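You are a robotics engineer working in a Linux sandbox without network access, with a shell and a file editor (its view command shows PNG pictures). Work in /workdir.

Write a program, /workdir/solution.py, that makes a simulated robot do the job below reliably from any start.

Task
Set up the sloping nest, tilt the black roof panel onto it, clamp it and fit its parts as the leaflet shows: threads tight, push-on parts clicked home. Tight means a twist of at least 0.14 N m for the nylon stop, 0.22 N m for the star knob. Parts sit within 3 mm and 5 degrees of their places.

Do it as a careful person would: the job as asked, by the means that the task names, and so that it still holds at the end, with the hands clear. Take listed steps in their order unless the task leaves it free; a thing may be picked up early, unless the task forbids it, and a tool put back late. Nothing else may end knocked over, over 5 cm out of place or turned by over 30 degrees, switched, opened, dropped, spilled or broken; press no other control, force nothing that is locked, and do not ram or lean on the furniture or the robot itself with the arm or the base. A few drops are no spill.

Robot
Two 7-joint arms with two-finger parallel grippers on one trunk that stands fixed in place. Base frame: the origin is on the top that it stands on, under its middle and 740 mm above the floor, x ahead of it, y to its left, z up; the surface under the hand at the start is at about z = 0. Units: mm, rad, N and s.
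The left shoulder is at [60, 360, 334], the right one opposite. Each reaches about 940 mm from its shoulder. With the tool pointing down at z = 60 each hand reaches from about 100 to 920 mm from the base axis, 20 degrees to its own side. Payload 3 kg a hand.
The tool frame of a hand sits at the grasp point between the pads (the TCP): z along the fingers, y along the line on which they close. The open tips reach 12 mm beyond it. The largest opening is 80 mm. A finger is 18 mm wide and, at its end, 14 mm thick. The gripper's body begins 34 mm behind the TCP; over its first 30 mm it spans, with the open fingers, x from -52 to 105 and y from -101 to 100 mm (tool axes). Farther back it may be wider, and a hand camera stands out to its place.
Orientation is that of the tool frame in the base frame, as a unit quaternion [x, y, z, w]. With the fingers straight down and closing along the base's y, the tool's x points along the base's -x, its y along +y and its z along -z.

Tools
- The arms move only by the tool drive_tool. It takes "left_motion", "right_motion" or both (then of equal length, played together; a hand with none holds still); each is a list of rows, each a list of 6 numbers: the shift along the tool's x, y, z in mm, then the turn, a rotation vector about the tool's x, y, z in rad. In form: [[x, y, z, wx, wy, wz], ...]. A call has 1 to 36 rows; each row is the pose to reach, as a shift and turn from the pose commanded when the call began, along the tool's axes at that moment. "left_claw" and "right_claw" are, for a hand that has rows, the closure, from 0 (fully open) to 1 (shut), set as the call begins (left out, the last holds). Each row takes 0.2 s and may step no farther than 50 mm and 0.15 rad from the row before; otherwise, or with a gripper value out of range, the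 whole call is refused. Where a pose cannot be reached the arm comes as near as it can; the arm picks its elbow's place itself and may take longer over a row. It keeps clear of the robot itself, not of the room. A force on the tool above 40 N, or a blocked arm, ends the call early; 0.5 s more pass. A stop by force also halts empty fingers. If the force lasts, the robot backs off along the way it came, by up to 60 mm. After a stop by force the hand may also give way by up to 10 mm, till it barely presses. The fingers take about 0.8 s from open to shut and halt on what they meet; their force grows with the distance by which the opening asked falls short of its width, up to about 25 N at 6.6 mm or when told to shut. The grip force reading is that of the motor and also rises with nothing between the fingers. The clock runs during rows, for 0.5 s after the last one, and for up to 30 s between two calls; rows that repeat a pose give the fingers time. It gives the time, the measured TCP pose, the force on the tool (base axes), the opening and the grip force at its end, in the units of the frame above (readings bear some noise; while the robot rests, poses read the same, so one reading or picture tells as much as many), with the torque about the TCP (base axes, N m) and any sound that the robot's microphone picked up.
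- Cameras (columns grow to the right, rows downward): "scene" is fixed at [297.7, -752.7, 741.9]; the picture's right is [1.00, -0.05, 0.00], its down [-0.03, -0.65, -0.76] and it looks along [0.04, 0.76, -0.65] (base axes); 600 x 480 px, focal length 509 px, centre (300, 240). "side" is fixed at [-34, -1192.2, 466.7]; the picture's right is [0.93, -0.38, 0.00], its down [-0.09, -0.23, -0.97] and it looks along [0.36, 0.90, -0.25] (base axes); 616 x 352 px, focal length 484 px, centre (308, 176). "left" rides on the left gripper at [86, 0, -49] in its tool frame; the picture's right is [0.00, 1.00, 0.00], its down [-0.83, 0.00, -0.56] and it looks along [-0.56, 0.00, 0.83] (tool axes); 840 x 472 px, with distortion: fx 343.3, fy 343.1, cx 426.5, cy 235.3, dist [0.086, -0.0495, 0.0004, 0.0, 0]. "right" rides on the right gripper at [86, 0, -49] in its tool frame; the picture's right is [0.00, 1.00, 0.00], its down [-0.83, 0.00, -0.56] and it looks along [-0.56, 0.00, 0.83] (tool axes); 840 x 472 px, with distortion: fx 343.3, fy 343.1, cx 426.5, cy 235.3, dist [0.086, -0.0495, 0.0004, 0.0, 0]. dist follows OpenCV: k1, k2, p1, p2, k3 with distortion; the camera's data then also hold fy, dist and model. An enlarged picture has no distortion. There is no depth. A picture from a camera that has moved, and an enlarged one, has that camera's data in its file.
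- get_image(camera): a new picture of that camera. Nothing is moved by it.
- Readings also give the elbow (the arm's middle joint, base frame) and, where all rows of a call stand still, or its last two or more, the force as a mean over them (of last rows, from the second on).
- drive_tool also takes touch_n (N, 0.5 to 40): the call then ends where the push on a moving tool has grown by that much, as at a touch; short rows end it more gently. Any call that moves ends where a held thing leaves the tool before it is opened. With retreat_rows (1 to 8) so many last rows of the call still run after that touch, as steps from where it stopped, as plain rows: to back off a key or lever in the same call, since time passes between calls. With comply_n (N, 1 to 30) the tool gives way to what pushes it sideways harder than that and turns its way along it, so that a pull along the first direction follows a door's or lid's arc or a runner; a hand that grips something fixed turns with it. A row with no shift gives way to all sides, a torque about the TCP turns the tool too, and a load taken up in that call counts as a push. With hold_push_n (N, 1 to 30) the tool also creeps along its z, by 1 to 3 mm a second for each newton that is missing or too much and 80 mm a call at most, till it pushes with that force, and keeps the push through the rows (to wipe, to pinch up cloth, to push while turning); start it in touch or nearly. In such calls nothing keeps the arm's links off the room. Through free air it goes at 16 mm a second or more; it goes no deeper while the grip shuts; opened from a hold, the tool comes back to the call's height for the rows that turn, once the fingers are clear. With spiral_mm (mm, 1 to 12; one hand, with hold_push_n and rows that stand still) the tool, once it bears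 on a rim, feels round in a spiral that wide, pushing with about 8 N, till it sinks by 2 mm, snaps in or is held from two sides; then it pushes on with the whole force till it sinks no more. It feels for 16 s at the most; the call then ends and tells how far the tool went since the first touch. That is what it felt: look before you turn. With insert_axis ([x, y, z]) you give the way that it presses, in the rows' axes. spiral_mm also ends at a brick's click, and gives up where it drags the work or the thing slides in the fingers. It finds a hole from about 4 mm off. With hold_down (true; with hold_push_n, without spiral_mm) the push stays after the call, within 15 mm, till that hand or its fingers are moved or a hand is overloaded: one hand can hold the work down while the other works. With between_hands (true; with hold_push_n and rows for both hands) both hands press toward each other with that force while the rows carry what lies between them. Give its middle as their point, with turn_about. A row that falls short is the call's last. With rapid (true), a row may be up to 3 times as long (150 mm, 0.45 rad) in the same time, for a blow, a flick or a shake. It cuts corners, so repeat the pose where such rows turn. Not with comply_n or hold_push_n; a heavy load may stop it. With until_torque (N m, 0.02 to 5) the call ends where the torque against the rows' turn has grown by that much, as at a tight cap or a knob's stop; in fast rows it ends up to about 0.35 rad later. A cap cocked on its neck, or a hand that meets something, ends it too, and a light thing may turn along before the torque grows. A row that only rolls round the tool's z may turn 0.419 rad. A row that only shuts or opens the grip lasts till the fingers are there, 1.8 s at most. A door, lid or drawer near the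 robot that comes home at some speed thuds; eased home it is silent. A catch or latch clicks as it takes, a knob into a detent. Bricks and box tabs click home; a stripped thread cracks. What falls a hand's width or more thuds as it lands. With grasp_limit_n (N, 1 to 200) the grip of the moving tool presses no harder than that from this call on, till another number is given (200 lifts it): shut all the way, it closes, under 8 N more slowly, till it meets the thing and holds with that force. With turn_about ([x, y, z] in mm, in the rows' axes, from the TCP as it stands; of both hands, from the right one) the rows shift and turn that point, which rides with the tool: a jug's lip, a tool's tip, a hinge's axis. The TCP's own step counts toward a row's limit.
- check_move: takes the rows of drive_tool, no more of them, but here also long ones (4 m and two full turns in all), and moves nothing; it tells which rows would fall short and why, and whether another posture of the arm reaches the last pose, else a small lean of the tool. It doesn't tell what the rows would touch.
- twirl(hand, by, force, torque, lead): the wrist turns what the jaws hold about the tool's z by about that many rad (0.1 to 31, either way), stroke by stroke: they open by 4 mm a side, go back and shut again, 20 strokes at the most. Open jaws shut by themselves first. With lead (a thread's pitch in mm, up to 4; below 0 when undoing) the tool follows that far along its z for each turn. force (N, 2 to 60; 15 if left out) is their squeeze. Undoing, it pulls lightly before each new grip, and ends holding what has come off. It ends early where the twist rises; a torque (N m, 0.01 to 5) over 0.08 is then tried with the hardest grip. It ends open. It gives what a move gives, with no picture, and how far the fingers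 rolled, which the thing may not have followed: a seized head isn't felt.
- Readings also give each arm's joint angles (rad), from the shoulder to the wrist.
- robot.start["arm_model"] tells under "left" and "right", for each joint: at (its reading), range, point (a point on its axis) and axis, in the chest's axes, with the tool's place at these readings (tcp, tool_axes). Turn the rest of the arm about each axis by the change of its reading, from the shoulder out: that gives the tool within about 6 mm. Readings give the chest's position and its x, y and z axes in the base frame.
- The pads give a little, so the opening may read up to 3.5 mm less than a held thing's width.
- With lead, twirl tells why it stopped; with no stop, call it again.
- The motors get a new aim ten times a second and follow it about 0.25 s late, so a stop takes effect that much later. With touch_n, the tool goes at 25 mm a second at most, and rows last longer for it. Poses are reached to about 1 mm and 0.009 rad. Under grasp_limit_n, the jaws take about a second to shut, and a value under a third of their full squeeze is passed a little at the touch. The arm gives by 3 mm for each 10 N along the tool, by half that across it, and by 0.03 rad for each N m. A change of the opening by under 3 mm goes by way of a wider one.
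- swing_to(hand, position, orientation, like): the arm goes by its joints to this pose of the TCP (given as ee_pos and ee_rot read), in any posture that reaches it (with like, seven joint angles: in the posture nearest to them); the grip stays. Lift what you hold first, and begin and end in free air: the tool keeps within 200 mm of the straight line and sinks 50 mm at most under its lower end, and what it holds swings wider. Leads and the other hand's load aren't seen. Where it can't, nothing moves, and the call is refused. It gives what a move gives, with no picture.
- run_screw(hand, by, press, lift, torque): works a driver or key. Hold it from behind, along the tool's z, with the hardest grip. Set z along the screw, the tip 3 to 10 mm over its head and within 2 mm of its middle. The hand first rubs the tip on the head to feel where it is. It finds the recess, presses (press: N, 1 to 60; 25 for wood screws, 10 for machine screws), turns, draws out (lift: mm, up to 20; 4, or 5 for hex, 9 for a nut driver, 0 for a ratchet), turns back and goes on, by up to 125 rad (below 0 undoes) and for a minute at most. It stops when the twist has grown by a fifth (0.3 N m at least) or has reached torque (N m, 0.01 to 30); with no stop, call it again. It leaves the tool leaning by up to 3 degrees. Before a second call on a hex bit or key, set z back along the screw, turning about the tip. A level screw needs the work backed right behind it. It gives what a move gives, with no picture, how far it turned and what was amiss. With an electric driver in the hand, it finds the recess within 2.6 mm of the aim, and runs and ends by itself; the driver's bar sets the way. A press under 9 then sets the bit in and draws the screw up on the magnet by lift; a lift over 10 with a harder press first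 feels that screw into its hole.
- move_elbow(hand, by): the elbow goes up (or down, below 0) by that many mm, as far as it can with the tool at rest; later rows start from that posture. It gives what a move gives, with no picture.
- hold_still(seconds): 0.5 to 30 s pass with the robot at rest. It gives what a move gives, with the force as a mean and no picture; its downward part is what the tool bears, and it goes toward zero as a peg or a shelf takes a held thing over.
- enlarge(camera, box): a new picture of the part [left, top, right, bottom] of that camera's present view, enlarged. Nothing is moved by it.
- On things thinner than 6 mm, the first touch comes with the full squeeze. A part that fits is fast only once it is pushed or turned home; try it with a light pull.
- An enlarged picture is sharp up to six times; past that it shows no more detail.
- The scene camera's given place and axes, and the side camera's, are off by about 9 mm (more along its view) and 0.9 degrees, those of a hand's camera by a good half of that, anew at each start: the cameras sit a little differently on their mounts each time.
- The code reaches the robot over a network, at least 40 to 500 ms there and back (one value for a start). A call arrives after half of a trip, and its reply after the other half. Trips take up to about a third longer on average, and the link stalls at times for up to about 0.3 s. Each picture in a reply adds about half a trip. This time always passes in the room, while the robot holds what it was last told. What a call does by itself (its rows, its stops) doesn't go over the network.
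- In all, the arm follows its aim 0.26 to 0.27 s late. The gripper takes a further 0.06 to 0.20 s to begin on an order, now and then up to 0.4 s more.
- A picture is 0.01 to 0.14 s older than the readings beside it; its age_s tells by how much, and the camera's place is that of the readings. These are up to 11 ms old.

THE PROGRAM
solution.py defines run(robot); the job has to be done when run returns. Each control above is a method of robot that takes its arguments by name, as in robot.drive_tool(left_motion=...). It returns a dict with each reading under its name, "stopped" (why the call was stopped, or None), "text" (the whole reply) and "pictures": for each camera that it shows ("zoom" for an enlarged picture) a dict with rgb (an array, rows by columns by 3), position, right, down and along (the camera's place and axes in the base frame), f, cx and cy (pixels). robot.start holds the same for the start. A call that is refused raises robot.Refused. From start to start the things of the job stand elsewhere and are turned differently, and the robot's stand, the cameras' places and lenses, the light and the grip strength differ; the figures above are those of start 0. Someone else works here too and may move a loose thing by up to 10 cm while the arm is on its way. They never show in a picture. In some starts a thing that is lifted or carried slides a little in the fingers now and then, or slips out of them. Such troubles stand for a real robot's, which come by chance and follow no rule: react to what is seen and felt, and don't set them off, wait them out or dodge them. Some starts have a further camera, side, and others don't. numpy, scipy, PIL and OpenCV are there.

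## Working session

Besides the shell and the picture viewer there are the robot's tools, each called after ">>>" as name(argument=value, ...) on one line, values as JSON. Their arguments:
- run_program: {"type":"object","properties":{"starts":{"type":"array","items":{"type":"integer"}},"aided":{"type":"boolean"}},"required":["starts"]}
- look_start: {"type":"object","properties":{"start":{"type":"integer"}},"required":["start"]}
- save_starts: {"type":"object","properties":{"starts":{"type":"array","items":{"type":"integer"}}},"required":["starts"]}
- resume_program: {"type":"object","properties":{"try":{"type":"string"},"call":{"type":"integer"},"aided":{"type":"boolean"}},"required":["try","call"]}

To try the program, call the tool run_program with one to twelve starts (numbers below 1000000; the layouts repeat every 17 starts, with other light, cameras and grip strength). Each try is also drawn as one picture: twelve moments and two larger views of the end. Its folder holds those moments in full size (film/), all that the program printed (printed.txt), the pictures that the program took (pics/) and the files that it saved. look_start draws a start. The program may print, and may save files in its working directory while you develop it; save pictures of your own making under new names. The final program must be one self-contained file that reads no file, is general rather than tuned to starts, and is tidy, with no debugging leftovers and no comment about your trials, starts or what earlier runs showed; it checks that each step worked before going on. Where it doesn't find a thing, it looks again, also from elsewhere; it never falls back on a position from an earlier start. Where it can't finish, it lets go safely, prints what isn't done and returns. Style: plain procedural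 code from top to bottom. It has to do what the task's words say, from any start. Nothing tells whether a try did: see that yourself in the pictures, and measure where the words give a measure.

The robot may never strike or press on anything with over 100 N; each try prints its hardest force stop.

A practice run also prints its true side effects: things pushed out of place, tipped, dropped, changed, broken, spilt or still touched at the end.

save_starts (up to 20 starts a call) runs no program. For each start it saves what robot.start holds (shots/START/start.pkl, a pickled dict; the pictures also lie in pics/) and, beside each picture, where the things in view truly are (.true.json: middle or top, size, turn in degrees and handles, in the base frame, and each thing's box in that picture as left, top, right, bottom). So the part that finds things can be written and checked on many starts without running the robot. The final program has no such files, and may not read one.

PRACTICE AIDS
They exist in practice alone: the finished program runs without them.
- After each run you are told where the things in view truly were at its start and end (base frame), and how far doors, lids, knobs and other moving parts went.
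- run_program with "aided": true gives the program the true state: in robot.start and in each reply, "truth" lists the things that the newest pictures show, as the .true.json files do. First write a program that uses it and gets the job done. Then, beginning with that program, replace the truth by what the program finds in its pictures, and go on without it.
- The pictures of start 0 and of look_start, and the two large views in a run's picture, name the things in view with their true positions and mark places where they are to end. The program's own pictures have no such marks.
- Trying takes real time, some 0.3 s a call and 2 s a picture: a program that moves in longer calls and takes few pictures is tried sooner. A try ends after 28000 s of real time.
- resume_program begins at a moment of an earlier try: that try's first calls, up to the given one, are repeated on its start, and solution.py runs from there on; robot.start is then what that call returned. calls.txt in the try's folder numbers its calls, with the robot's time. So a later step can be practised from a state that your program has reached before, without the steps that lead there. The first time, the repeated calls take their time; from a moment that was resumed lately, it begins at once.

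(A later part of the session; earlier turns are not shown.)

```bash
cd /workdir && cat src/7_handling.py
```

```text
# ---------------------------------------------------------------- taking and carrying a part

def forget(part):
    job["loose"] = [known for known in job["loose"] if known is not part]


def bore_seen(pose, picture):
    """Whether a picture shows a dark bore in a part's underside: 1 or -1, and 0 if that side faces away."""
    if unit(moved(inv(pose), picture["eye"][:3, 3]))[2] > -0.3:
        return 0
    middle, rim = (np.median(sample(picture, picture["tone"], moved(pose, circle(r, 0)["corners"]))) for r in (2, 5.6))
    return 1 if rim - middle > 15 else -1


def confirm(part, picture):
    """A loose part's pose as a near picture shows it, perhaps end for end; None if it is no longer there."""
    kind, screens = part["kind"], screens_at(middle_of(part), part)
    form = KINDS[kind]["shape"]
    if in_sight(picture, moved(part["pose"], form["cloud"]), screens).mean() < 0.3:
        return part["pose"]
    pivot = part["pose"] @ level_in(part)
    spin = 0 if KINDS[kind]["alike"] is ROUND and abs(lean(part["pose"], pivot) - 90) > 80 else 15
    freedom = (3, 3, 0.02, 0.02, 0.02, spin / 2 + 0.01)
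    poses = [pivot @ turn("z", angle) @ inv(pivot) @ part["pose"] for angle in range(-spin, spin + 1, 3)]
    guesses = likely_poses(form, poses, grid(pivot[:3, 0], 8, pivot[:3, 1], 8, 0.8), picture, 0.8, 2, screens)
    pose, match = fit_part(kind, guesses + [part["pose"]], [picture], freedom, pivot, screens)
    reverse, reverse_match = fit_part(kind, [pose @ shift(0, 0, 2 * form["middle"][2]) @ DOWN], [picture], freedom,
                                      pivot, screens)
    if max(match, reverse_match) < 0.45:
        return None
    if kind in ("rest pad", "nylon stop", "rail buffer"):  # their ends differ by little but the bore
        match += 0.4 * (bore_seen(pose, picture) - bore_seen(reverse, picture))
    return reverse if reverse_match > match + 0.08 else pose


def pick(plan):
    """Takes a loose part as planned and lifts it; tells whether it is in the hand."""
    part, hand, aim = plan["part"], plan["hand"], plan["grasp"] @ plan["skew"]
    planned = part["pose"]
    make_room(hand, planned @ aim)
    set_fingers(hand, plan["width"])
    if not travel(hand, plan["posture"]) or not can_reach(hand, planned @ aim):
        job["failed"].append((hand, planned @ aim))
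        return False
    pose = confirm(part, photograph(hand))
    if pose is not None:
        part["pose"], goal = pose, pose @ aim
        if lean(planned, pose) > 90:
            return False
        reach(hand, hover(goal), 2)
        if (drive(hand, goal + 0.45 * (hover(goal) - goal), 5, touch_n=6) and drive(hand, goal, 5, touch_n=6)
                and reach(hand, goal, touch_n=6)):
            set_fingers(hand, 0)
        drive(hand, hover(goal), 10)
    forget(part)
    if not holding(hand):
        job["failed"].append((hand, planned @ aim))
        job["lost_at"] = middle_of(part)
    return holding(hand)


def in_hand(hand, kind, grasp):
    """The grasp on a held part, corrected by what the hand's camera shows."""
    form, now = KINDS[kind]["shape"], tool(hand)
    expected = now @ inv(grasp)
    picture = photograph(hand, np.concatenate([moved(expected, form["cloud"]) + slid * now[:3, 2] for slid in (0, 25)]))
    poses = [now @ turn("y", tilt) @ inv(grasp) for tilt in range(-48, 49, 4)]
    guesses = likely_poses(form, poses, grid(now[:3, 0], 24, now[:3, 2], 24, 1) + 14 * now[:3, 2], picture, 0.7, 4)
    pose, match = fit_part(kind, guesses + [expected], [picture], (2, 0.5, 2, 0.5, 4, 0.5), now, [])
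    if match < 0.45:
        return grasp
    square = shift(*moved(pose - expected, form["middle"])) @ expected
    square, square_match = fit_part(kind, [square, expected], [picture], (2, 0.5, 2, 0.05, 0.05, 0.05), now, [])
    if match - square_match < 0.35 - apart(pose, expected)[1] / 80:  # a slight tilt hardly shows from this side
        pose = square
    sight = unit(moved(pose, form["middle"]) - picture["eye"][:3, 3])  # a small shift along it is mostly error
    return inv(shift(*-0.7 * sight * np.clip(moved(pose - expected, form["middle"]) @ sight, -2.5, 2.5)) @ pose) @ now


def carry(hand, kind, grasp, place):
    """Brings a held part over its place; gives the place turned as the part will go in, or None."""
    places = [place @ turn("z", step) for step in KINDS[kind]["alike"]]
    for _ in range(3):
        postures, costs = placing(hand, kind, places, [grasp] * len(places))
        i = np.argmin(costs)
        if costs[i] >= BARRED:
            break
        make_room(hand, places[i] @ grasp)
        if travel(hand, postures[i], load_of(kind, grasp)) and can_reach(hand, places[i] @ grasp):
            return places[i]
        if not holding(hand):
            break
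        job["failed"].append((hand, places[i] @ grasp))
    return None


def set_down(hand, kind, grasp, place):
    """Stands a held part on a free spot of the bench, from where it can be taken better; tells whether it did."""
    for _ in range(4):
        grasp = in_hand(hand, kind, grasp)
        plan = plan_rest(hand, kind, grasp, place)
        if plan is None:
            break
        part, goal, posture = plan
        make_room(hand, goal)
        arrived = travel(hand, posture, load_of(kind, grasp))
        if arrived and drive(hand, shift(0, 0, 25) @ goal, 5, touch_n=4):
            drive(hand, shift(0, 0, -6) @ goal, 2.5, touch_n=3)
        if not holding(hand):
            return False
        if arrived:
            set_fingers(hand, opening(hand) + 2 * SPARE)
            drive(hand, hover(tool(hand)), 12)
            job["loose"].append(part)
            return True
        job["failed"].append((hand, goal))
    raise RuntimeError(f"no spot was found to set the {kind} down")


# ---------------------------------------------------------------- fitting a part

def height_over(place, pose):
    return (inv(place) @ pose)[2, 3]


def insert(hand, kind, grasp, place):
    """Lowers a held part into its place and pushes it home; tells whether it went in."""
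    spec, held = KINDS[kind], inv(grasp)
    axis, deep = (-held[:3, 2]).tolist(), spec["entry"] - 3.5 if "torque" in spec else 2.5
    snaps = job["heard"]["snap"]
    if not reach(hand, place @ shift(0, 0, spec["entry"] + 4) @ grasp, 0.8, 5, touch_n=6):
        return False
    drive(hand, place @ shift(0, 0, -2) @ grasp, 2, touch_n=4)
    for push in (dict(hold_push_n=10), dict(hold_push_n=12), dict(hold_push_n=18, spiral_mm=4), dict(hold_push_n=24)):
        if not holding(hand) or height_over(place, tool(hand) @ held) < -8:
            break
        if "spiral_mm" not in push or height_over(place, tool(hand) @ held) > deep:
            if "held from two sides" in stay(hand, 10, insert_axis=axis, **push)["text"]:
                deep += 3
        if job["heard"]["snap"] > snaps if "snaps" in spec else height_over(place, tool(hand) @ held) < deep:
            return norm((inv(place) @ tool(hand) @ held)[:2, 3]) < 6
    return False


def as_held(hand, place):
    """A round part's place, turned so that the fingers close along its x."""
    return place @ turn("z", yaw_of(inv(place) @ tool(hand)))


def tighten(hand, kind, place):
    """Screws down the part under the open fingers until it twice withstands its torque; tells whether it did."""
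    spec, place, roll, turns, jolts, withstood = KINDS[kind], as_held(hand, place), 0, 0, 0, 0
    stroke = plan_strokes(hand, kind, place @ shift(0, 0, 3))
    first, last = stroke or (0, 720)
    while withstood < 2 and turns < 12 and jolts < 12:
        height = max(1, spec["entry"] - 4 - PITCH * turns) + 2 * (jolts % 3)
        *passed, goal = [place @ shift(0, 0, height) @ turn("z", -angle) @ grasp_on(kind)
                         for angle in np.linspace(roll, first, abs(roll - first) // 90 + 2)[1:]]
        if not (all(drive(hand, pose, 45) for pose in passed) and reach(hand, goal, 1.2, 45)):
            break
        text = command("twirl", hand=hand, by=0.5 if withstood else float(np.radians(last - first)), force=20,
                       torque=spec["torque"], lead=PITCH)["text"]
        if "hold nothing" in text:
            break
        if "passed its limit" in text or holding(hand):
            set_fingers(hand, width_of(kind, grasp_on(kind)) + SPARE)
            jolts += 1
        else:
            turns += (last - first) / 360
        place, roll = (place, last) if stroke else (as_held(hand, place), 0)
        withstood = withstood + 1 if "rose to the torque" in text else 0
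    return withstood == 2


def retighten(hand, kind, place):
    """Brings an open hand to a threaded part that sits on its stud, and tightens it; tells whether it did."""
    grasp, places = grasp_on(kind), [place @ shift(0, 0, 25) @ turn("z", step) for step in ROUND]
    postures, costs = placing(hand, kind, places, [grasp] * len(places))
    over = places[np.argmin(costs)] @ shift(0, 0, 25) @ grasp
    make_room(hand, over)
    set_fingers(hand, width_of(kind, grasp) + SPARE)
    if costs.min() >= BARRED or not travel(hand, postures[np.argmin(costs)]):
        return False
    tight = reach(hand, over) and drive(hand, over @ shift(0, 0, 43), 5, touch_n=6) and tighten(hand, kind, place)
    withdraw(hand, kind, place)
    return tight


def withdraw(hand, kind, place):
    """Draws the hand straight back from a place, and then up."""
    start = inv(place) @ tool(hand)
    drive(hand, place @ shift(0, 0, 30) @ start, 5)
    drive(hand, hover_over(kind, place) @ shift(0, 0, 10) @ start, 12)


def height_seen(part, pictures):
    """How far over its place some pictures show a part: 0 if it sits there, None if it is not there at all."""
    kind, place, screens = part["kind"], part["pose"], screens_at(middle_of(part), part)
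    matches = {}
    for height in (0, 4, 7, 10, 13):
        guesses = [place @ shift(0, 0, height) @ turn("z", spin)
                   for spin in (range(0, 60, 10) if kind == "star knob" else (0,))]
        match = fit_part(kind, guesses, pictures, (1, 1, 0.05, 0.2, 0.2, 3), place, screens)[1]
        matches[height] = match - 0.15 * (height > 0)
    height = max(matches, key=matches.get)
    return height if matches[height] > 0.38 else None


def fasten(hand, kind, grasp, place):
    """Fastens the part that a hand holds over its place and lets go; tells whether it felt as it should."""
    if kind == "rail slider":  # it goes in clear of the buffer and runs down the rail to it
        place = shift(*6 * job["panel"][:3, 0]) @ place
    for _ in range(3):
        seen = in_hand(hand, kind, grasp)
        if np.greater(apart(seen, grasp), (9, 15)).any():
            break
        if insert(hand, kind, seen, place):
            set_fingers(hand, width_of(kind, grasp) + SPARE)
            fast = "torque" not in KINDS[kind] or tighten(hand, kind, place)
            withdraw(hand, kind, place)
            return fast
        job["failed"].append((hand, place @ grasp))
        withdraw(hand, kind, place)
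        if not holding(hand):
            break
    return False


def press(part):
    """Presses on the top of a fitted part with shut fingers."""
    spec = KINDS[part["kind"]]
    top = part["pose"] @ shift(0, spec["grip"][0] / 2, spec["shape"]["point"][:, 2].max())
    for tilt, hand in product((0, 15, -15), sorted(HANDS, key=lambda hand: effort(hand, top[:3, 3]))):
        goals = [top @ turn("yz", (180 + tilt, yaw)) @ shift(0, 0, -12) for yaw in ROUND]
        postures, costs = taking(hand, part, goals, 0)
        goal, posture = goals[np.argmin(costs)], postures[np.argmin(costs)]
        if costs.min() > 8:
            continue
        make_room(hand, goal)
        set_fingers(hand, 0)
        if travel(hand, posture) and can_reach(hand, goal):
            reach(hand, shift(*8 * top[:3, 2]) @ goal, pace=5, touch_n=6)
            drive(hand, shift(*-4 * top[:3, 2]) @ goal, 2, touch_n=4)
            if unclicked() > 0:
                stay(hand, 8, hold_push_n=14, insert_axis=(-top[:3, 2] @ goal[:3, :3]).tolist())
            drive(hand, hover(goal), 6)
            break


def unclicked():
    """How many of the fitted push-on parts were heard to pop out, and not to snap in again."""
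    return sum("snaps" in KINDS[part["kind"]] for part in job["fitted"]) - job["heard"]["snap"] + job["heard"]["pop"]


def press_home(point):
    """While a push-on part is out of its click, presses on those that lie open, the nearest to a point first."""
    covered = ["rest pad"] if job["panel"][2, 3] > 2 * BEARER_HEIGHT else []
    for part in sorted(job["fitted"], key=lambda part: norm(middle_of(part) - point)):
        if unclicked() > 0 and "snaps" in KINDS[part["kind"]] and part["kind"] not in covered:
            press(part)


def fit(kind, place):
    """Finds a part, brings it to its place, fastens it and sees that it sits there."""
    for _ in range(14):
        if job["lost_at"] is not None or not any(part["kind"] == kind for part in job["loose"]):
            survey()
        parts = [part for part in job["loose"] if part["kind"] == kind]
        plan = parts and plan_pick(parts, place)
        if not plan:
            raise RuntimeError(f"a {kind} " + ("lies where no hand can take it" if parts else "was not found"))
        if not pick(plan):
            continue
        hand, grasp = plan["hand"], plan["grasp"]
        turned = carry(hand, kind, grasp, place) if plan["direct"] else None
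        fast = turned is not None and fasten(hand, kind, grasp, turned)
        if holding(hand):
            if set_down(hand, plan["part"]["kind"], grasp, place if plan["part"]["kind"] == kind else None):
                continue
        elif turned is not None:
            part = dict(kind=kind, pose=turned)
            height = height_seen(part, [photograph(hand, moved(turned, KINDS[kind]["shape"]["cloud"]))])
            if height != 0:
                height = height_seen(part, nest_views())
            if height is not None and not fast and "torque" in KINDS[kind]:
                if not (retighten(other(hand), kind, turned) or retighten(hand, kind, turned)):
                    raise RuntimeError(f"a {kind} could not be tightened")
                fast, height = True, height_seen(part, nest_views())
            if fast and height == 0:
                job["fitted"].append(part)
                press_home(middle_of(part))
                return
            if height is not None:
                job["loose"].append(dict(kind=kind, pose=turned @ shift(0, 0, height)))
                continue
        job["lost_at"] = tool(hand)[:3, 3]
    raise RuntimeError(f"a {kind} could not be fitted")
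```

```bash
cd /workdir && cat src/3_motion.py
```

```text
# ---------------------------------------------------------------- the arms

def ask(name, **arguments):
    """Runs one of the robot's controls and counts the snaps and pops of push-on parts that were heard meanwhile."""
    reply = getattr(job["robot"], name)(**arguments)
    for line, sound in product(reply["text"].splitlines(), job["heard"]):
        job["heard"][sound] += line.count(sound) if line.startswith("heard") else 0
    return reply


def command(name, **arguments):
    """Runs a control that moves the robot, and keeps its readings."""
    job["readings"] = ask(name, **arguments)
    return job["readings"]


def tool(hand):
    readings = job["readings"]
    return frame(Rotation.from_quat(readings[hand + "_ee_rot"]).as_matrix(), readings[hand + "_ee_pos"])


def joints(hand):
    return np.array(job["readings"][hand + "_joint angles"])


def opening(hand):
    return job["readings"][hand + "_width"]


def other(hand):
    return HANDS[hand == "left"]


def read_arm(start, hand):
    model, chest = start["arm_model"][hand], np.array(start["chest position"])
    axes = Rotation.from_matrix(np.transpose(model["tool_axes"])).as_matrix()
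    return dict(at=np.array(model["at"]), low=np.array(model["range"])[:, 0], high=np.array(model["range"])[:, 1],
                point=chest + model["point"], axis=unit(np.array(model["axis"])),
                tool=frame(axes, chest + model["tcp"]))


def forward(hand, postures):
    """Tool poses, and a point and the axis of every joint, for rows of joint angles."""
    arm = job["arm"][hand]
    postures = np.atleast_2d(postures)
    chain = np.tile(np.eye(4), (len(postures), 1, 1))
    link, points, axes = chain.copy(), [], []
    for point, axis, angles in zip(arm["point"], arm["axis"], (postures - arm["at"]).T):
        points.append(chain[:, :3, :3] @ point + chain[:, :3, 3])
        axes.append(chain[:, :3, :3] @ axis)
        link[:, :3, :3] = Rotation.from_rotvec(np.outer(angles, axis)).as_matrix()
        link[:, :3, 3] = point - link[:, :3, :3] @ point
        chain = chain @ link
    return chain @ arm["tool"], np.stack(points, 1), np.stack(axes, 1)


def solve(hand, goals, seeds):
    """Joint angles for tool poses, and how far (rad) each posture is from a limit; -1 if out of reach."""
    low, high = job["arm"][hand]["low"], job["arm"][hand]["high"]
    goals, seeds, postures = np.array(goals), np.array(seeds, float), np.array(seeds, float)
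    for pull in [0.15] * 30 + [0] * 10:
        poses, points, axes = forward(hand, postures)
        twist = Rotation.from_matrix(goals[:, :3, :3] @ poses[:, :3, :3].transpose(0, 2, 1)).as_rotvec()
        error = np.c_[(goals - poses)[:, :3, 3] / 300, twist]
        effect = np.concatenate([np.cross(axes, poses[:, None, :3, 3] - points) / 300, axes], 2)
        jacobian = effect.transpose(0, 2, 1)
        off_middle = (2 * postures - low - high) / (high - low)
        wish = -pull * (off_middle ** 5 * (1, 1, 1, 1, 1, 1, 0) + (postures - seeds) * (0, 0, 1, 0, 0, 0, 0))[..., None]
        change = effect @ inv(jacobian @ effect + 0.002 * np.eye(6)) @ (error[..., None] - jacobian @ wish) + wish
        postures += change[..., 0] / np.maximum(1, np.abs(change).max(1) / 0.4)
        postures[:, :6] = np.clip(postures[:, :6], low[:6], high[:6])
        postures[:, 6] -= 2 * np.pi * np.round((postures[:, 6] - (low[6] + high[6]) / 2) / (2 * np.pi))
    slack = np.minimum(postures - low, high - postures)
    slack[:, 3] = np.minimum(slack[:, 3], postures[:, 3] - 0.55)  # the elbow is straight before its limit
    return postures, np.where(norm(error, axis=1) < 0.004, slack.min(1), -1)


def postures_for(hand, goals, manner=(0, 0)):
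    """Postures for tool poses and their slack; manner gives the twist (rad) of the upper arm and of the forearm."""
    arm, goals = job["arm"][hand], np.array(goals)
    towards = goals[:, :3, 3] - arm["point"][0]
    shoulder, elbow, wrist = (0.5, 2.7, 0) if abs(manner[1]) > 2 else (0, 2.1, 1.2)
    seeds = np.tile([0, shoulder, manner[0], elbow, manner[1], wrist, 0], (len(goals), 1))
    seeds[:, 0] = np.arctan2(towards[:, 1], towards[:, 0]) * arm["axis"][0, 2] - manner[0]
    return solve(hand, goals, seeds)


def parked(hand, wrists):
    """Resting postures with the forearm out to the side and the shoulder's narrow face to the other wrist."""
    arm = job["arm"][hand]
    towards = np.atleast_2d(wrists)[:, :2] - arm["point"][0, :2]
    facing = np.clip(np.arctan2(towards[:, 1], towards[:, 0]) * arm["axis"][0, 2], -1.1, 1.1)
    facing[norm(towards, axis=1) > 300] = 0.5
    return [0.15, -0.5, -1.4, 1.9, 0, 1.0, -0.8] + np.outer(facing, (1, 0, -1, 0, 0, 0, 0))


# ---------------------------------------------------------------- keeping clear

def wrist_of(poses):
    return poses[..., :3, 3] - 215 * poses[..., :3, 2]


def arm_balls(hand, postures):
    """Balls that cover an arm's moving links: centres and radii. The first six are the shoulder and upper arm."""
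    poses, points, axes = forward(hand, postures)
    shoulder, elbow, wrist = points[:, 1], points[:, 3], points[:, 5]
    balls = [(shoulder + s * axes[:, 1], 58) for s in (-75, 0, 75)]
    balls += [(shoulder + t * (points[:, 2] - shoulder), 60) for t in (0.3, 0.55, 0.8)]
    balls += [(elbow + s * axes[:, 3], 60) for s in (-50, 50)]
    forearm, bulge = unit(wrist - elbow), axes[:, 5] * job["arm"][hand]["axis"][0, 2]
    balls += [(wrist - along * forearm, 62) for along in (300, 230, 160)]
    balls += [(wrist - along * forearm + s * bulge, 50) for along, s in ((80, 70), (0, 80), (0, 40), (0, 0))]
    balls += [(wrist_of(poses) + ahead * poses[:, :3, 2], 46) for ahead in (0, 35, 70)]
    return np.stack([centre for centre, _ in balls], 1), np.array([radius for _, radius in balls])


def finger_boxes(width):
    sections = ((9, 0, 14, -6, 12), (10, 8, 20, -15, -6), (11, 9, 26, -34, -15))
    return [(-x, x, *sorted((s * (width / 2 + y0), s * (width / 2 + y1))), z0, z1)
            for x, y0, y1, z0, z1 in sections for s in (-1, 1)]


def surroundings(ignored=None):
    """What a hand has to keep off: a cloud of points, and the large bodies with their poses."""
    footprint = job["nest"] @ inv(NEST_RISE)
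    slabs = [(BENCH, footprint), (WALL, footprint), (LEAFLET, footprint), (NEST["solids"][0], job["nest"])]
    clouds = [POST["cloud"], moved(job["nest"], NEST["cloud"]),
              *[moved(footprint, body["point"]) for body in (NEST_FOOT, LEAFLET, UPRIGHTS)]]
    if job["panel"] is not None:
        clouds.append(moved(job["bearers"], BEARERS["cloud"]))
        if ignored is not PANEL:
            slabs.append((PANEL["solids"][0], job["panel"]))
            clouds.append(moved(job["panel"], PANEL["cloud"]))
    clouds += [moved(part["pose"], KINDS[part["kind"]]["shape"]["cloud"])
               for part in job["loose"] + job["fitted"] if part is not ignored]
    return np.concatenate(clouds), [(slab, inv(pose)) for slab, pose in slabs]


def box_gaps(boxes, points):
    """Distances from boxes, given as x, y and z ranges, to points; below 0 inside them."""
    boxes = np.array(boxes, float)[:, None]
    beyond = np.maximum(boxes[..., 0::2] - points, points - boxes[..., 1::2])
    return norm(np.maximum(beyond, 0), axis=2) + np.minimum(beyond.max(2), 0)


def gaps_around(boxes, pose, around):
    """The gaps from some boxes, given in the axes of a pose, to the surroundings."""
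    (cloud, slabs), boxes = around, np.array(boxes, float)
    corners = moved(pose, boxes[:, [(x, y, z) for x in (0, 1) for y in (2, 3) for z in (4, 5)]].reshape(-1, 3))
    points = moved(inv(pose), cloud)
    gaps = box_gaps(boxes, points[(np.abs(points - (25, 0, -55)) < (110, 125, 125)).all(1)]).min(1, initial=99)
    for slab, into_slab in slabs:
        gaps = np.minimum(gaps, outside(slab, moved(into_slab, corners)).reshape(-1, 8).min(1))
    return gaps


def hand_gap(pose, width, around, tips=1.0):
    """The least gap from a hand to the surroundings; gaps at the fingertips count tips times."""
    boxes = finger_boxes(width) + HAND_BODY
    gaps = gaps_around(boxes, pose, around)
    to_trunk = box_gaps(boxes, moved(inv(pose), KEPT_FREE[:, :3])) - KEPT_FREE[:, 3]
    return min(tips * gaps[:2].min(), gaps[2:].min(), to_trunk.min())


def arm_gaps(hand, postures, others, around):
    """For each posture, the least gap from the arm to the robot and the surroundings, and from its hand to the arms."""
    centres, radii = arm_balls(hand, postures)
    links = np.broadcast_to(arm_balls(other(hand), others)[0], centres.shape)
    rest = np.concatenate([links, np.tile(KEPT_FREE[:, :3], (len(centres), 1, 1))], 1)
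    rest_radii = np.r_[radii + SELF_MARGIN, KEPT_FREE[:, 3]]
    gaps = (norm(centres[:, 6:, None] - rest[:, None], axis=3) - radii[6:, None] - rest_radii).min((1, 2))
    (cloud, slabs), outer = around, centres[:, 6:].reshape(-1, 3)
    free = [outside(slab, moved(into_slab, outer)) for slab, into_slab in slabs]
    free.append(KDTree(cloud, balanced_tree=False).query(outer, distance_upper_bound=120)[0] - 12)
    gaps = np.minimum(gaps, (np.min(free, 0).reshape(len(centres), -1) - radii[6:]).min(1))
    for i, pose in enumerate(forward(hand, postures)[0]):
        arms = moved(inv(pose), np.concatenate([centres[i, :6], links[i]]))
        to_arms = box_gaps(finger_boxes(60) + HAND_BODY, arms) - np.r_[radii[:6], radii] - SELF_MARGIN
        gaps[i] = min(gaps[i], to_arms.min())
    return gaps


def clearance(hand, postures, around, load=None):
    """For each posture of an arm, the least gap to anything; a load is a box and its pose in the tool's frame."""
    poses = forward(hand, postures)[0]
    gaps = [arm_gaps(hand, postures, joints(other(hand)), around),
            [hand_gap(pose, opening(hand), around) for pose in poses]]
    if load is not None:
        gaps.append([gaps_around([load[0]], pose @ load[1], around)[0] for pose in poses])
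    return np.min(gaps, 0)


def raised(hand, posture, height):
    """A posture with the tool at least at some height, and at a comfortable distance from the shoulder."""
    pose, shoulder = forward(hand, posture)[0][0], job["arm"][hand]["point"][0]
    out = (pose[:3, 3] - shoulder) * (1, 1, 0)
    goal = shift(*unit(out)[:2] * (np.clip(norm(out), 350, 680) - norm(out)), max(0, height - pose[2, 3])) @ pose
    return np.r_[solve(hand, [goal], [posture])[0][0, :6], posture[6]]


def plan_route(hand, goal, load):
    """Postures, if any, that lead an arm to a goal clear of everything; it grows a tree of routes from either end."""
    arm, ends, around = job["arm"][hand], np.array([joints(hand), goal]), surroundings()
    tight = np.minimum(clearance(hand, ends, around, load), 40)
    above = np.array([raised(hand, end, 250 if load else 300) for end in ends])

    def clear(a, b):
        """Near a cramped end less room will do, and the more so the longer the search has lasted."""
        passed = np.linspace(a, b, int(np.abs(a - b).max() / 0.04) + 3)
        away = np.abs(passed[:, None] - ends)[..., :6].max(2)
        wanted = np.minimum(22, (tight - 0.3 * np.abs(tight) - 1 + away * 9000 / (150 + attempt)).min(1))
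        return all((clearance(hand, passed[some], around, load) >= wanted[some]).all()
                   for some in (slice(1, None, 5), slice(None)))

    def nearest(routes, posture):
        return min(routes, key=lambda route: norm((route[-1] - posture) * (1, 1, 1, 1, 0.6, 0.6, 0.4)))

    trees = [[[ends[0]]], [[ends[1]]]]
    for attempt in range(600):
        side = attempt % 2
        aim = above[side] if attempt else ends[0]
        if attempt > 2:
            aim = job["dice"].dirichlet([0.4] * 4) @ np.r_[ends, above]
            aim += job["dice"].normal(size=7) * job["dice"].uniform(0.1, 0.9) * min(1, attempt / 100)
        route = nearest(trees[side], aim)
        step = np.clip(aim, arm["low"] + 0.06, arm["high"] - 0.06) - route[-1]
        route = route + [route[-1] + step / max(1, np.abs(step).max() / (0.4 if attempt > 2 else 2))]
        if clear(*route[-2:]):
            trees[side].append(route)
            onward = nearest(trees[1 - side], route[-1])
            if clear(route[-1], onward[-1]):
                stops, path = [ends[0]], (onward + route[::-1] if side else route + onward[::-1])[1:]
                while path:
                    far = next(i for i in reversed(range(len(path))) if i == 0 or clear(stops[-1], path[i]))
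                    stops, path = stops + [path[far]], path[far + 1:]
                return stops[1:]
    return []


# ---------------------------------------------------------------- moving

def rows_through(hand, path):
    return {hand + "_motion": [to_row(inv(tool(hand)) @ pose).tolist() for pose in path]}


def line_to(hand, goal, pace, grasp=np.eye(4)):
    """Tool poses, about pace mm apart, that take the tool or the thing in its grasp straight to a goal."""
    start = tool(hand) @ inv(grasp)
    row = to_row(inv(start) @ goal)
    count = int(np.clip(np.ceil(max(norm(row[:3]), 330 * norm(row[3:])) / pace), 1, 36))
    return [start @ from_row(row * (i + 1) / count) @ grasp for i in range(count)]


def drive(hand, goal, pace=30, grasp=np.eye(4), **options):
    """Drives the tool or the thing in its grasp straight to a pose; tells whether nothing stopped it."""
    return not command("drive_tool", **rows_through(hand, line_to(hand, goal, pace, grasp)), **options)["stopped"]


def can_reach(hand, goal):
    return "fall short" not in ask("check_move", **rows_through(hand, line_to(hand, goal, 15)))["text"]


def reach(hand, goal, within=0.9, pace=20, **options):
    """Drives to a pose and trims off what error is left; tells whether the tool got there."""
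    for _ in range(4):
        distance, angle = apart(tool(hand), goal)
        if (distance < within and angle < max(0.6, within / 2)) or not drive(hand, goal, pace, **options):
            break
    return apart(tool(hand), goal)[0] < within + 1.5


def stay(hand, rows=1, **options):
    return command("drive_tool", **{hand + "_motion": [[0.0] * 6] * rows}, **options)


def set_fingers(hand, width):
    """Opens or shuts the fingers; a jolt halts them, so the order is then given again."""
    job["shut"][hand] = width == 0
    for _ in range(3):
        if not stay(hand, **{hand + "_claw": float(np.clip(1 - width / 80, 0, 1))})["stopped"]:
            break


def lower(hand):
    """Lowers a hand until what it holds rests on something."""
    drive(hand, shift(0, 0, -tool(hand)[2, 3]) @ tool(hand), 5, touch_n=4)


def tool_at(hand, posture):
    """Whether the tool is where a posture puts it."""
    return np.less(apart(tool(hand), forward(hand, posture)[0][0]), (10, 3)).all()


def swing_once(hand, posture):
    """Moves an arm a short way to a posture, by rows if it cannot swing; tells whether it got there."""
    goal = forward(hand, posture)[0][0]
    try:
        command("swing_to", hand=hand, position=goal[:3, 3].tolist(), like=posture.tolist(),
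                orientation=Rotation.from_matrix(goal[:3, :3]).as_quat().tolist())
    except job["robot"].Refused:
        count = int(np.abs(posture - joints(hand)).sum() / 0.055) + 2
        path = forward(hand, np.linspace(joints(hand), posture, count))[0]
        for first in range(1, count, 36):
            if (apart(tool(hand), path[first - 1])[0] > 8
                    or command("drive_tool", **rows_through(hand, path[first:first + 36]))["stopped"]):
                break
    return tool_at(hand, posture) and np.abs(joints(hand) - posture).max() < 0.4


def swing(hand, posture):
    """Moves an arm evenly in all joints to a posture, in legs that hardly bulge or sag; tells whether it got there."""
    start = joints(hand)
    passed = forward(hand, np.linspace(start, posture, 9))[0][:, :3, 3]
    bulge = norm(passed - np.linspace(passed[0], passed[-1], 9), axis=1).max()
    sag = passed[[0, -1], 2].min() - passed[:, 2].min()
    legs = 1 + int(max(np.abs(posture - start)[:6].max() / 1.3, np.sqrt(bulge / 130), np.sqrt(sag / 25)))
    return all(swing_once(hand, stop) for stop in np.linspace(start, posture, legs + 1)[1:])


def holding(hand):
    """Whether a hand holds something; a grip that has gone slack is shut again first."""
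    if job["shut"].get(hand) and job["readings"][hand + "_grip_force"] < 8:
        set_fingers(hand, 0)
    return opening(hand) > 6 and job["readings"][hand + "_grip_force"] >= 8


def travel(hand, posture, load=None):
    """Takes an arm to a posture, clear of everything; tells whether the tool got there, and with its load."""
    for _ in range(4):
        for stop in plan_route(hand, posture, load):
            if not swing(hand, stop) or (load and not holding(hand)):
                break
        if load and not holding(hand):
            return False
        if tool_at(hand, posture):
            return True
        drive(hand, shift(0, 0, 30) @ tool(hand) @ shift(0, 0, -20), 8, touch_n=10)
    return False


def make_room(hand, pose):
    """Parks the other arm where it is least in the way of this hand at a pose."""
    posture = parked(other(hand), wrist_of(pose))[0]
    if np.abs(joints(other(hand)) - posture).max() > 0.2 and not travel(other(hand), posture):
        raise RuntimeError(f"the {other(hand)} arm could not be moved aside")


def effort(hand, point):
    """How far a point is from a hand and from its shoulder, for choosing between the hands."""
    return 0.3 * norm(tool(hand)[:3, 3] - point) + max(450, norm((job["arm"][hand]["point"][0] - point)[:2]))
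```

```bash
cd /workdir && cat src/6_grasps.py
```

```text
# ---------------------------------------------------------------- planning a grasp

SPARE = 10  # how much wider than a part the fingers open
SPARE_CRAMPED = 6
ON_END = turn("x", -90)  # a motor on its side is too long to span, so it is stood on its end first
BARRED = 1000  # the least cost of a way that is not open
# Twists of the upper arm and the forearm: relaxed, with the elbow swung aside, and with the wrist flipped over.
RELAXED = [(0, 0)]
SWUNG = RELAXED + [(0.7, 0), (1.3, 0), (-0.7, 0)]
CONTORTED = SWUNG + [(0, 2.6), (0.5, 2.6), (-0.5, -2.6)]


def hover(pose):
    """Where the tool waits and looks before it goes down to a pose."""
    return shift(*40 * ground(pose[:3, 3])[:3, 2]) @ pose @ shift(0, 0, -30)


def hover_over(kind, place):
    """Where a held part waits before it goes into its place."""
    return shift(0, 0, 25) @ place @ shift(0, 0, KINDS[kind]["entry"] + 10)


def grasp_on(kind, yaw=0, tilt=0, height=0):
    """The tool's pose in the frame of a part that it holds."""
    y, heights = KINDS[kind]["grip"]
    return shift(0, y, max(height, heights[0] + min(abs(tilt) / 7, 3))) @ turn("z", 90 + yaw) @ turn("y", 180 + tilt)


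def yaw_of(grasp):
    return np.degrees(np.arctan2(-grasp[1, 1], -grasp[0, 1]))


def askew(grasp):
    """Whether the fingers hold a part otherwise than by its sides."""
    return abs(grasp[2, 1]) > 0.15


def load_box(kind, grasp):
    """The x, y and z ranges that a held part takes up in the tool's frame."""
    points = moved(inv(grasp), KINDS[kind]["shape"]["point"])
    return np.c_[points.min(0), points.max(0)].ravel()


def load_of(kind, grasp):
    """A close box round a held part, and its pose in the tool's frame."""
    axes = turn("z", yaw_of(grasp))
    return load_box(kind, axes), inv(grasp) @ axes


def width_of(kind, grasp):
    return np.ptp(load_box(kind, grasp)[2:4])


def suits_hand(kind, grasp):
    """Whether a stout section of a part lies between the pads, and all of it clear of the gripper's body."""
    form, quarter = KINDS[kind]["shape"], width_of(kind, grasp) / 4
    between = moved(grasp, [(0, -quarter, 6), (0, quarter, 6)])
    return (min(outside(body, between).max() for body in form["solids"]) < 1
            and box_gaps(HAND_BODY, moved(inv(grasp), form["cloud"])).min() > 3)


def finger_gap(part, goal, width):
    """How near the open fingers come to a part on their way in to a goal."""
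    cloud, way_in = moved(part["pose"], KINDS[part["kind"]]["shape"]["cloud"]), (hover(goal) - goal)[:3, 3]
    passed = np.concatenate([cloud - share * way_in for share in (0, 0.12, 0.25, 0.4)])
    return box_gaps(finger_boxes(width)[:2], moved(inv(goal), passed)).min()


def off_ground(pose):
    """A tool pose lifted as far as the fingertips need to clear the surface under them."""
    surface = ground(pose[:3, 3])
    lowest = moved(inv(surface) @ pose, [(-9, 0, 12), (9, 0, 12)])[:, 2].min()
    return shift(*surface[:3, 2] * max(0, 2.5 - lowest)) @ pose


def way_gap(goal, start, width, around):
    """The least gap that a hand leaves on its way in to a goal, up to 20 mm."""
    gap = 20
    for share in (0, 0.3, 0.6, 1, 0.15, 0.45, 0.8):
        if gap > 1.5:
            gap = min(gap, hand_gap(goal + share * (start - goal), width, around, tips=2.5))
    return gap


def approaches(hand, goals, hovers, width, ignored=None, manners=SWUNG):
    """For ways in from hovering poses to goals: the posture to hover in, and the way's cost."""
    goals, hovers, around = np.array(goals), np.array(hovers), surroundings(ignored)
    gaps = np.array([way_gap(*way, around) for way in zip(goals, hovers, np.broadcast_to(width, len(goals)))])
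    best, costs = np.zeros((len(goals), 7)), 2.0 * BARRED - gaps
    for manner in manners:
        i = np.flatnonzero((gaps > 1.5) & (costs > 1.5))
        if len(i):
            postures, slack = postures_for(hand, hovers[i], manner)
            finals, final_slack = solve(hand, goals[i], postures)
            others = parked(other(hand), wrist_of(goals[i]))
            room = np.minimum(arm_gaps(hand, postures, others, around), arm_gaps(hand, finals, others, around))
            slack = np.where(np.abs(finals - postures).max(1) < 0.8, np.minimum(slack, final_slack), -1)
            cost = (12 / np.clip(room, 1, 40) + 0.15 / np.clip(slack, 0.01, 0.5) + 0.8 * norm(manner)
                    + 0.05 * np.abs(postures - joints(hand)).max(1))
            lack = np.maximum(1.5 - room, 0) + 200 * np.maximum(0.04 - slack, 0)
            cost = np.where(lack > 0, BARRED + lack, cost)
            better = cost < costs[i]
            best[i[better]], costs[i[better]] = postures[better], cost[better]
    return best, costs + 10 / np.maximum(gaps, 1)


def taking(hand, part, goals, width, manners=SWUNG):
    """The approaches to tool poses on the bench; those like one that has failed cost more."""
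    postures, costs = approaches(hand, goals, [hover(goal) for goal in goals], width, part, manners)
    return postures, costs + [repeats(hand, goal) for goal in goals]


def placing(hand, kind, places, grasps):
    """The approaches to places with a part in some grasps; for a thread, a straight or cramped wrist costs more."""
    goals = [place @ grasp for place, grasp in zip(places, grasps)]
    hovers = [hover_over(kind, place) @ grasp for place, grasp in zip(places, grasps)]
    postures, costs = approaches(hand, goals, hovers, width_of(kind, grasps[0]) + SPARE)
    if "torque" in KINDS[kind]:
        squared = [place @ grasp_on(kind, yaw_of(grasp)) for place, grasp in zip(places, grasps)]
        screwing, slack = solve(hand, squared, postures)
        costs += 3 * (np.abs(screwing[:, 5]) < 0.3) + 4 * (slack < 0.15)
    return postures, costs + [repeats(hand, goal) for goal in goals]


def repeats(hand, goal):
    return sum(3 for by, pose in job["failed"] if by == hand and np.less(apart(goal, pose), (25, 22)).all())


def plan_direct(parts, place, most=10):
    """The best way, if any costs less than most, to take one of some parts straight to a place."""
    kind, best = parts[0]["kind"], None
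    alike, heights = KINDS[kind]["alike"], KINDS[kind]["grip"][1]
    yaws = sorted({(yaw + flip) % 360 for yaw in alike for flip in (0, 180)})
    for tilt, height, hand in product((0, -15, 15, -30, 30), heights, HANDS):
        extra = abs(tilt) / 30 + 0.4 * heights.index(height) + effort(hand, place[:3, 3]) / 1000
        if most < extra + 3:
            continue
        grasps = [grasp_on(kind, yaw, tilt, height) for yaw in yaws]
        width = width_of(kind, grasps[0]) + SPARE
        ends = placing(hand, kind, [place] * len(yaws), grasps)[1]
        ends = extra + np.array([min(ends[yaws.index((yaw + step) % 360)] for step in alike) for yaw in yaws])
        for part in parts:
            if part["pose"][2, 2] > 0.7 and ends.min() + 1.1 < most:
                postures, costs = taking(hand, part, [part["pose"] @ grasp for grasp in grasps], width)
                i = np.argmin(costs + ends)
                if costs[i] + ends[i] < most:
                    most = costs[i] + ends[i]
                    best = dict(part=part, hand=hand, grasp=grasps[i], skew=np.eye(4), width=width,
                                posture=postures[i], direct=True)
    return best


def level_in(part):
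    """The axes of the surface under a part, at the part's middle and in its frame."""
    return inv(part["pose"]) @ frame(ground(middle_of(part))[:3, :3], middle_of(part))


def holds(part, by_sides):
    """Frames in a part along whose y the fingers can close as it lies: across its sides, or its ends and corners."""
    kind, level = part["kind"], level_in(part)
    yaws = sorted({(yaw + quarter) % 360 for yaw in KINDS[kind]["alike"] for quarter in (0, 90, 180, 270)})
    frames = ([grasp_on(kind, yaw) @ DOWN for yaw in yaws] if by_sides
              else [level @ turn("z", heading) for heading in range(0, 360, 10)])
    return [hold for hold in frames
            if abs(hold[:3, 1] @ level[:3, 2]) < 0.14 and width_of(kind, hold) < 80 - SPARE_CRAMPED]


def drawn_grasp(part, frames, draw):
    """The grasp for some drawn numbers, and its skew: how far out of square the fingers are until they shut."""
    hold, (tilt, higher, along, roll, twist) = frames[int(draw[0])], draw[1:]
    along *= np.abs(load_box(part["kind"], hold)[:2]).min()
    grasp = hold @ shift(along, 0, higher + min(abs(tilt) / 7, 3)) @ turn("y", 180 + tilt)
    return inv(part["pose"]) @ off_ground(part["pose"] @ grasp), turn("xz", (roll, twist))


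def plan_any(part, by_sides, rounds):
    """The best way, if any, to take a part at all; it draws grasps at random, then again round the best ones."""
    kind, frames, best, least = part["kind"], holds(part, by_sides), None, BARRED
    top = np.eye(4) if by_sides else level_in(part) if holds(part, True) else inv(ON_END)  # what is to be up next
    heights, least_tilt = KINDS[kind]["grip"][1], max(0, lean(top, level_in(part)) - 50)
    tipped, lowest, tilt_cost = (180, -heights[0] - 7, 0.15) if least_tilt else (53, 0, 0.05)
    highest, aside = (heights[-1] + 2 - heights[0], 0.35) if by_sides else (8, 1.3)
    low, high = np.array([(-tipped, tipped), (lowest, highest), (-aside, aside), (-12, 12), (-10, 10)]).T
    for hand in sorted(HANDS, key=lambda hand: effort(hand, middle_of(part))):
        if not frames or least < 5:
            break
        draws = np.c_[job["dice"].integers(len(frames), size=900), job["dice"].uniform(low, high, (900, 5))]
        for _ in range(rounds):
            grasps, skews = np.array([drawn_grasp(part, frames, draw) for draw in draws]).swapaxes(0, 1)
            usable = [lean(part["pose"] @ grasp, DOWN) < 55 and suits_hand(kind, grasp) for grasp in grasps]
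            if not any(usable):
                break
            draws, grasps, skews = draws[usable], grasps[usable], skews[usable]
            goals, widths = part["pose"] @ grasps @ skews, [width_of(kind, grasp) + SPARE_CRAMPED for grasp in grasps]
            postures, costs = taking(hand, part, goals, widths, CONTORTED)
            costs += np.abs(draws[:, 2:]) @ (0.12, 1.5, 0.06, 0.04) - 0.07 * draws[:, 2]
            costs += [tilt_cost * (lean(grasp, top @ DOWN) - least_tilt) + (width - 30) / (40 if by_sides else 5)
                      + 2 * max(0, 1.5 - finger_gap(part, goal, width))
                      for grasp, goal, width in zip(grasps, goals, widths)]
            i = np.argmin(costs)
            if costs[i] < least:
                least = costs[i]
                best = dict(part=part, hand=hand, grasp=grasps[i], skew=skews[i], width=widths[i],
                            posture=postures[i], direct=False)
            if costs[i] < 6:
                break
            draws = draws[np.argsort(costs)]
            best_of_each_hold = np.sort(np.unique(draws[:, 0], return_index=True)[1])
            draws = np.repeat(np.r_[draws[:8], draws[best_of_each_hold[:14]]], 8, 0)
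            scatter = np.outer(np.arange(len(draws)) % 8 / 5, (5, 1.5, 0.14, 3, 5))
            draws[:, 1:] = np.clip(job["dice"].normal(draws[:, 1:], scatter), low, high)
    return best


def plan_pick(parts, place):
    """How to take one of some parts straight to its place, or else to set it down first, or a part that hems it in."""
    def distance(known):
        return min(norm(middle_of(known) - middle_of(part)) for part in parts)

    neighbours = sorted((known for known in job["loose"] if 0 < distance(known) < 110), key=distance)
    plan = plan_direct(parts, place)
    for some, rounds in ((parts, 6), (parts, 30), (neighbours, 6), (parts, 40)):
        for by_sides, part in product((True, False), some):
            plan = plan or plan_any(part, by_sides, rounds)
    return plan


def open_spots():
    """Some places on the bench, far apart, that have room around them and that both hands reach well."""
    spots, taken = grid((1, 0, 0), 240, (0, 1, 0), 420, 20) + (400, -120, 0), surroundings()[0] * (1, 1, 0)
    room = np.array([norm(taken - spot, axis=1).min() for spot in spots])
    x, y, _ = moved(NEST_RISE @ inv(job["nest"]), spots).T
    merit = np.where((room < 45) | ((x > -140) & (y > -240)), -np.inf, np.minimum(room, 120))
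    for hand in HANDS:
        distance = norm(spots[:, :2] - job["arm"][hand]["point"][0, :2], axis=1)
        merit -= 0.7 * np.abs(distance - np.clip(distance, 340, 720))
    chosen = []
    while len(chosen) < 5 and merit.max() > -np.inf:
        chosen.append(spots[merit.argmax()])
        merit[norm(spots - chosen[-1], axis=1) < 70] = -np.inf
    return chosen


def releases(kind, grasp):
    """Ways to let a held part go, upright first: its pose then, perhaps leaning a little, and the one it drops into."""
    if askew(grasp):
        poses = [resting(kind, turn("y", 180 + tilt) @ inv(grasp)) for tilt in (0, -15, 15, -30, 30, -45, 45)]
        poses.sort(key=lambda pose: round(moved(pose, KINDS[kind]["shape"]["middle"])[2]))
        return [(pose, pose) for pose in [resting(kind, ON_END)] * (kind == "motor") + poses]
    tilt, ways = lean(grasp, DOWN), []
    axis = np.copysign(1, grasp[2, 0]) * grasp[:3, 1]  # tipping the part about it brings the hand upright
    for quarter, share in product((0, 90, 180), (0, 0.3, 0.6)):
        rest = resting(kind, from_row(np.r_[0, 0, 0, -np.radians(quarter) * axis]))
        points = moved(rest, KINDS[kind]["shape"]["point"])
        footing = np.ptp(points[points[:, 2] < 1] @ np.cross(axis, (0, 0, 1)))
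        safe = share * min(50, np.degrees(np.arctan(footing / points[:, 2].max())))
        if safe <= abs(tilt - quarter) < safe + 70:
            angle = quarter + np.sign(tilt - quarter) * safe
            ways.append((resting(kind, from_row(np.r_[0, 0, 0, -np.radians(angle) * axis])), rest))
    return ways


def can_right(part, grasp):
    """Whether a hand could take a part that is laid down from a grasp by its sides and near its top, to turn it up."""
    tilt, (up_x, up_y) = lean(part["pose"], np.eye(4)) - 48, part["pose"][2, :2]
    yaw = np.degrees(np.arctan2(up_x, -up_y)) if askew(grasp) else yaw_of(grasp)
    grasps = [grasp_on(part["kind"], yaw + flip, side * tilt) for flip, side in product((0, 180), (-1, 1))]
    goals, width = [off_ground(part["pose"] @ grasp) for grasp in grasps], width_of(part["kind"], grasps[0]) + SPARE
    return any(taking(hand, None, goals, width)[1].min() < 6 for hand in HANDS)


def plan_rest(hand, kind, grasp, place):
    """How, if at all, to set a held part down for a better grasp: the part as it will lie, tool pose and posture."""
    fallback, spots, cloud = None, open_spots(), surroundings()[0]
    for release, rest in releases(kind, grasp):
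        for spot in spots:
            seats = [shift(*spot) @ turn("z", heading) for heading in range(0, 360, 30)]
            goals = [off_ground(seat @ release @ grasp) for seat in seats]
            postures, costs = taking(hand, None, goals, width_of(kind, grasp) + SPARE)
            usable = [i for i in np.argsort(costs) if costs[i] < 8
                      and box_gaps([load_box(kind, np.eye(4))], moved(inv(seats[i] @ rest), cloud)).min() > 15]
            for i in usable[:1 if len(KINDS[kind]["alike"]) > 2 else None]:
                part = dict(kind=kind, pose=seats[i] @ rest)
                fallback = fallback or (part, goals[i], postures[i])
                if place is None or (plan_direct([part], place, 8) if rest[2, 2] > 0.7 else can_right(part, grasp)):
                    return part, goals[i], postures[i]
        if fallback:
            break
    return fallback


def plan_strokes(hand, kind, place):
    """The turns about a stud, from as its part is held, between which the hand has room; None if it has all round."""
    arm, around, rolls = job["arm"][hand], surroundings(), np.arange(-180, 181, 15)
    goals = np.array([place @ turn("z", -roll) @ grasp_on(kind) for roll in rolls])
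    seeds = joints(hand) + np.outer(np.radians(rolls), np.eye(7)[6]) * (arm["axis"][6] @ arm["tool"][:3, 2])
    postures, slack = solve(hand, goals, seeds)
    room = np.minimum(arm_gaps(hand, postures, joints(other(hand)), around),
                      [hand_gap(goal, width_of(kind, grasp_on(kind)) + SPARE, around, tips=2.5) for goal in goals])
    if room[slack > 0].min(initial=99) > 6 and (slack > 0.1).mean() > 0.75:
        return None
    room = np.where(np.abs(postures - seeds)[:, 6] < 2, np.minimum(room, 60 * slack), -99)
    for least, steps in ((6, 8), (6, 4), (2, 4), (-np.inf, 2)):
        spans = [room[i:i + steps + 1].min() for i in range(len(rolls) - steps)]
        first = np.argmax(np.minimum(spans, 20) - np.abs(rolls[:-steps]) / 100)
        if spans[first] > least:
            break
    return rolls[first], rolls[first + steps]
```

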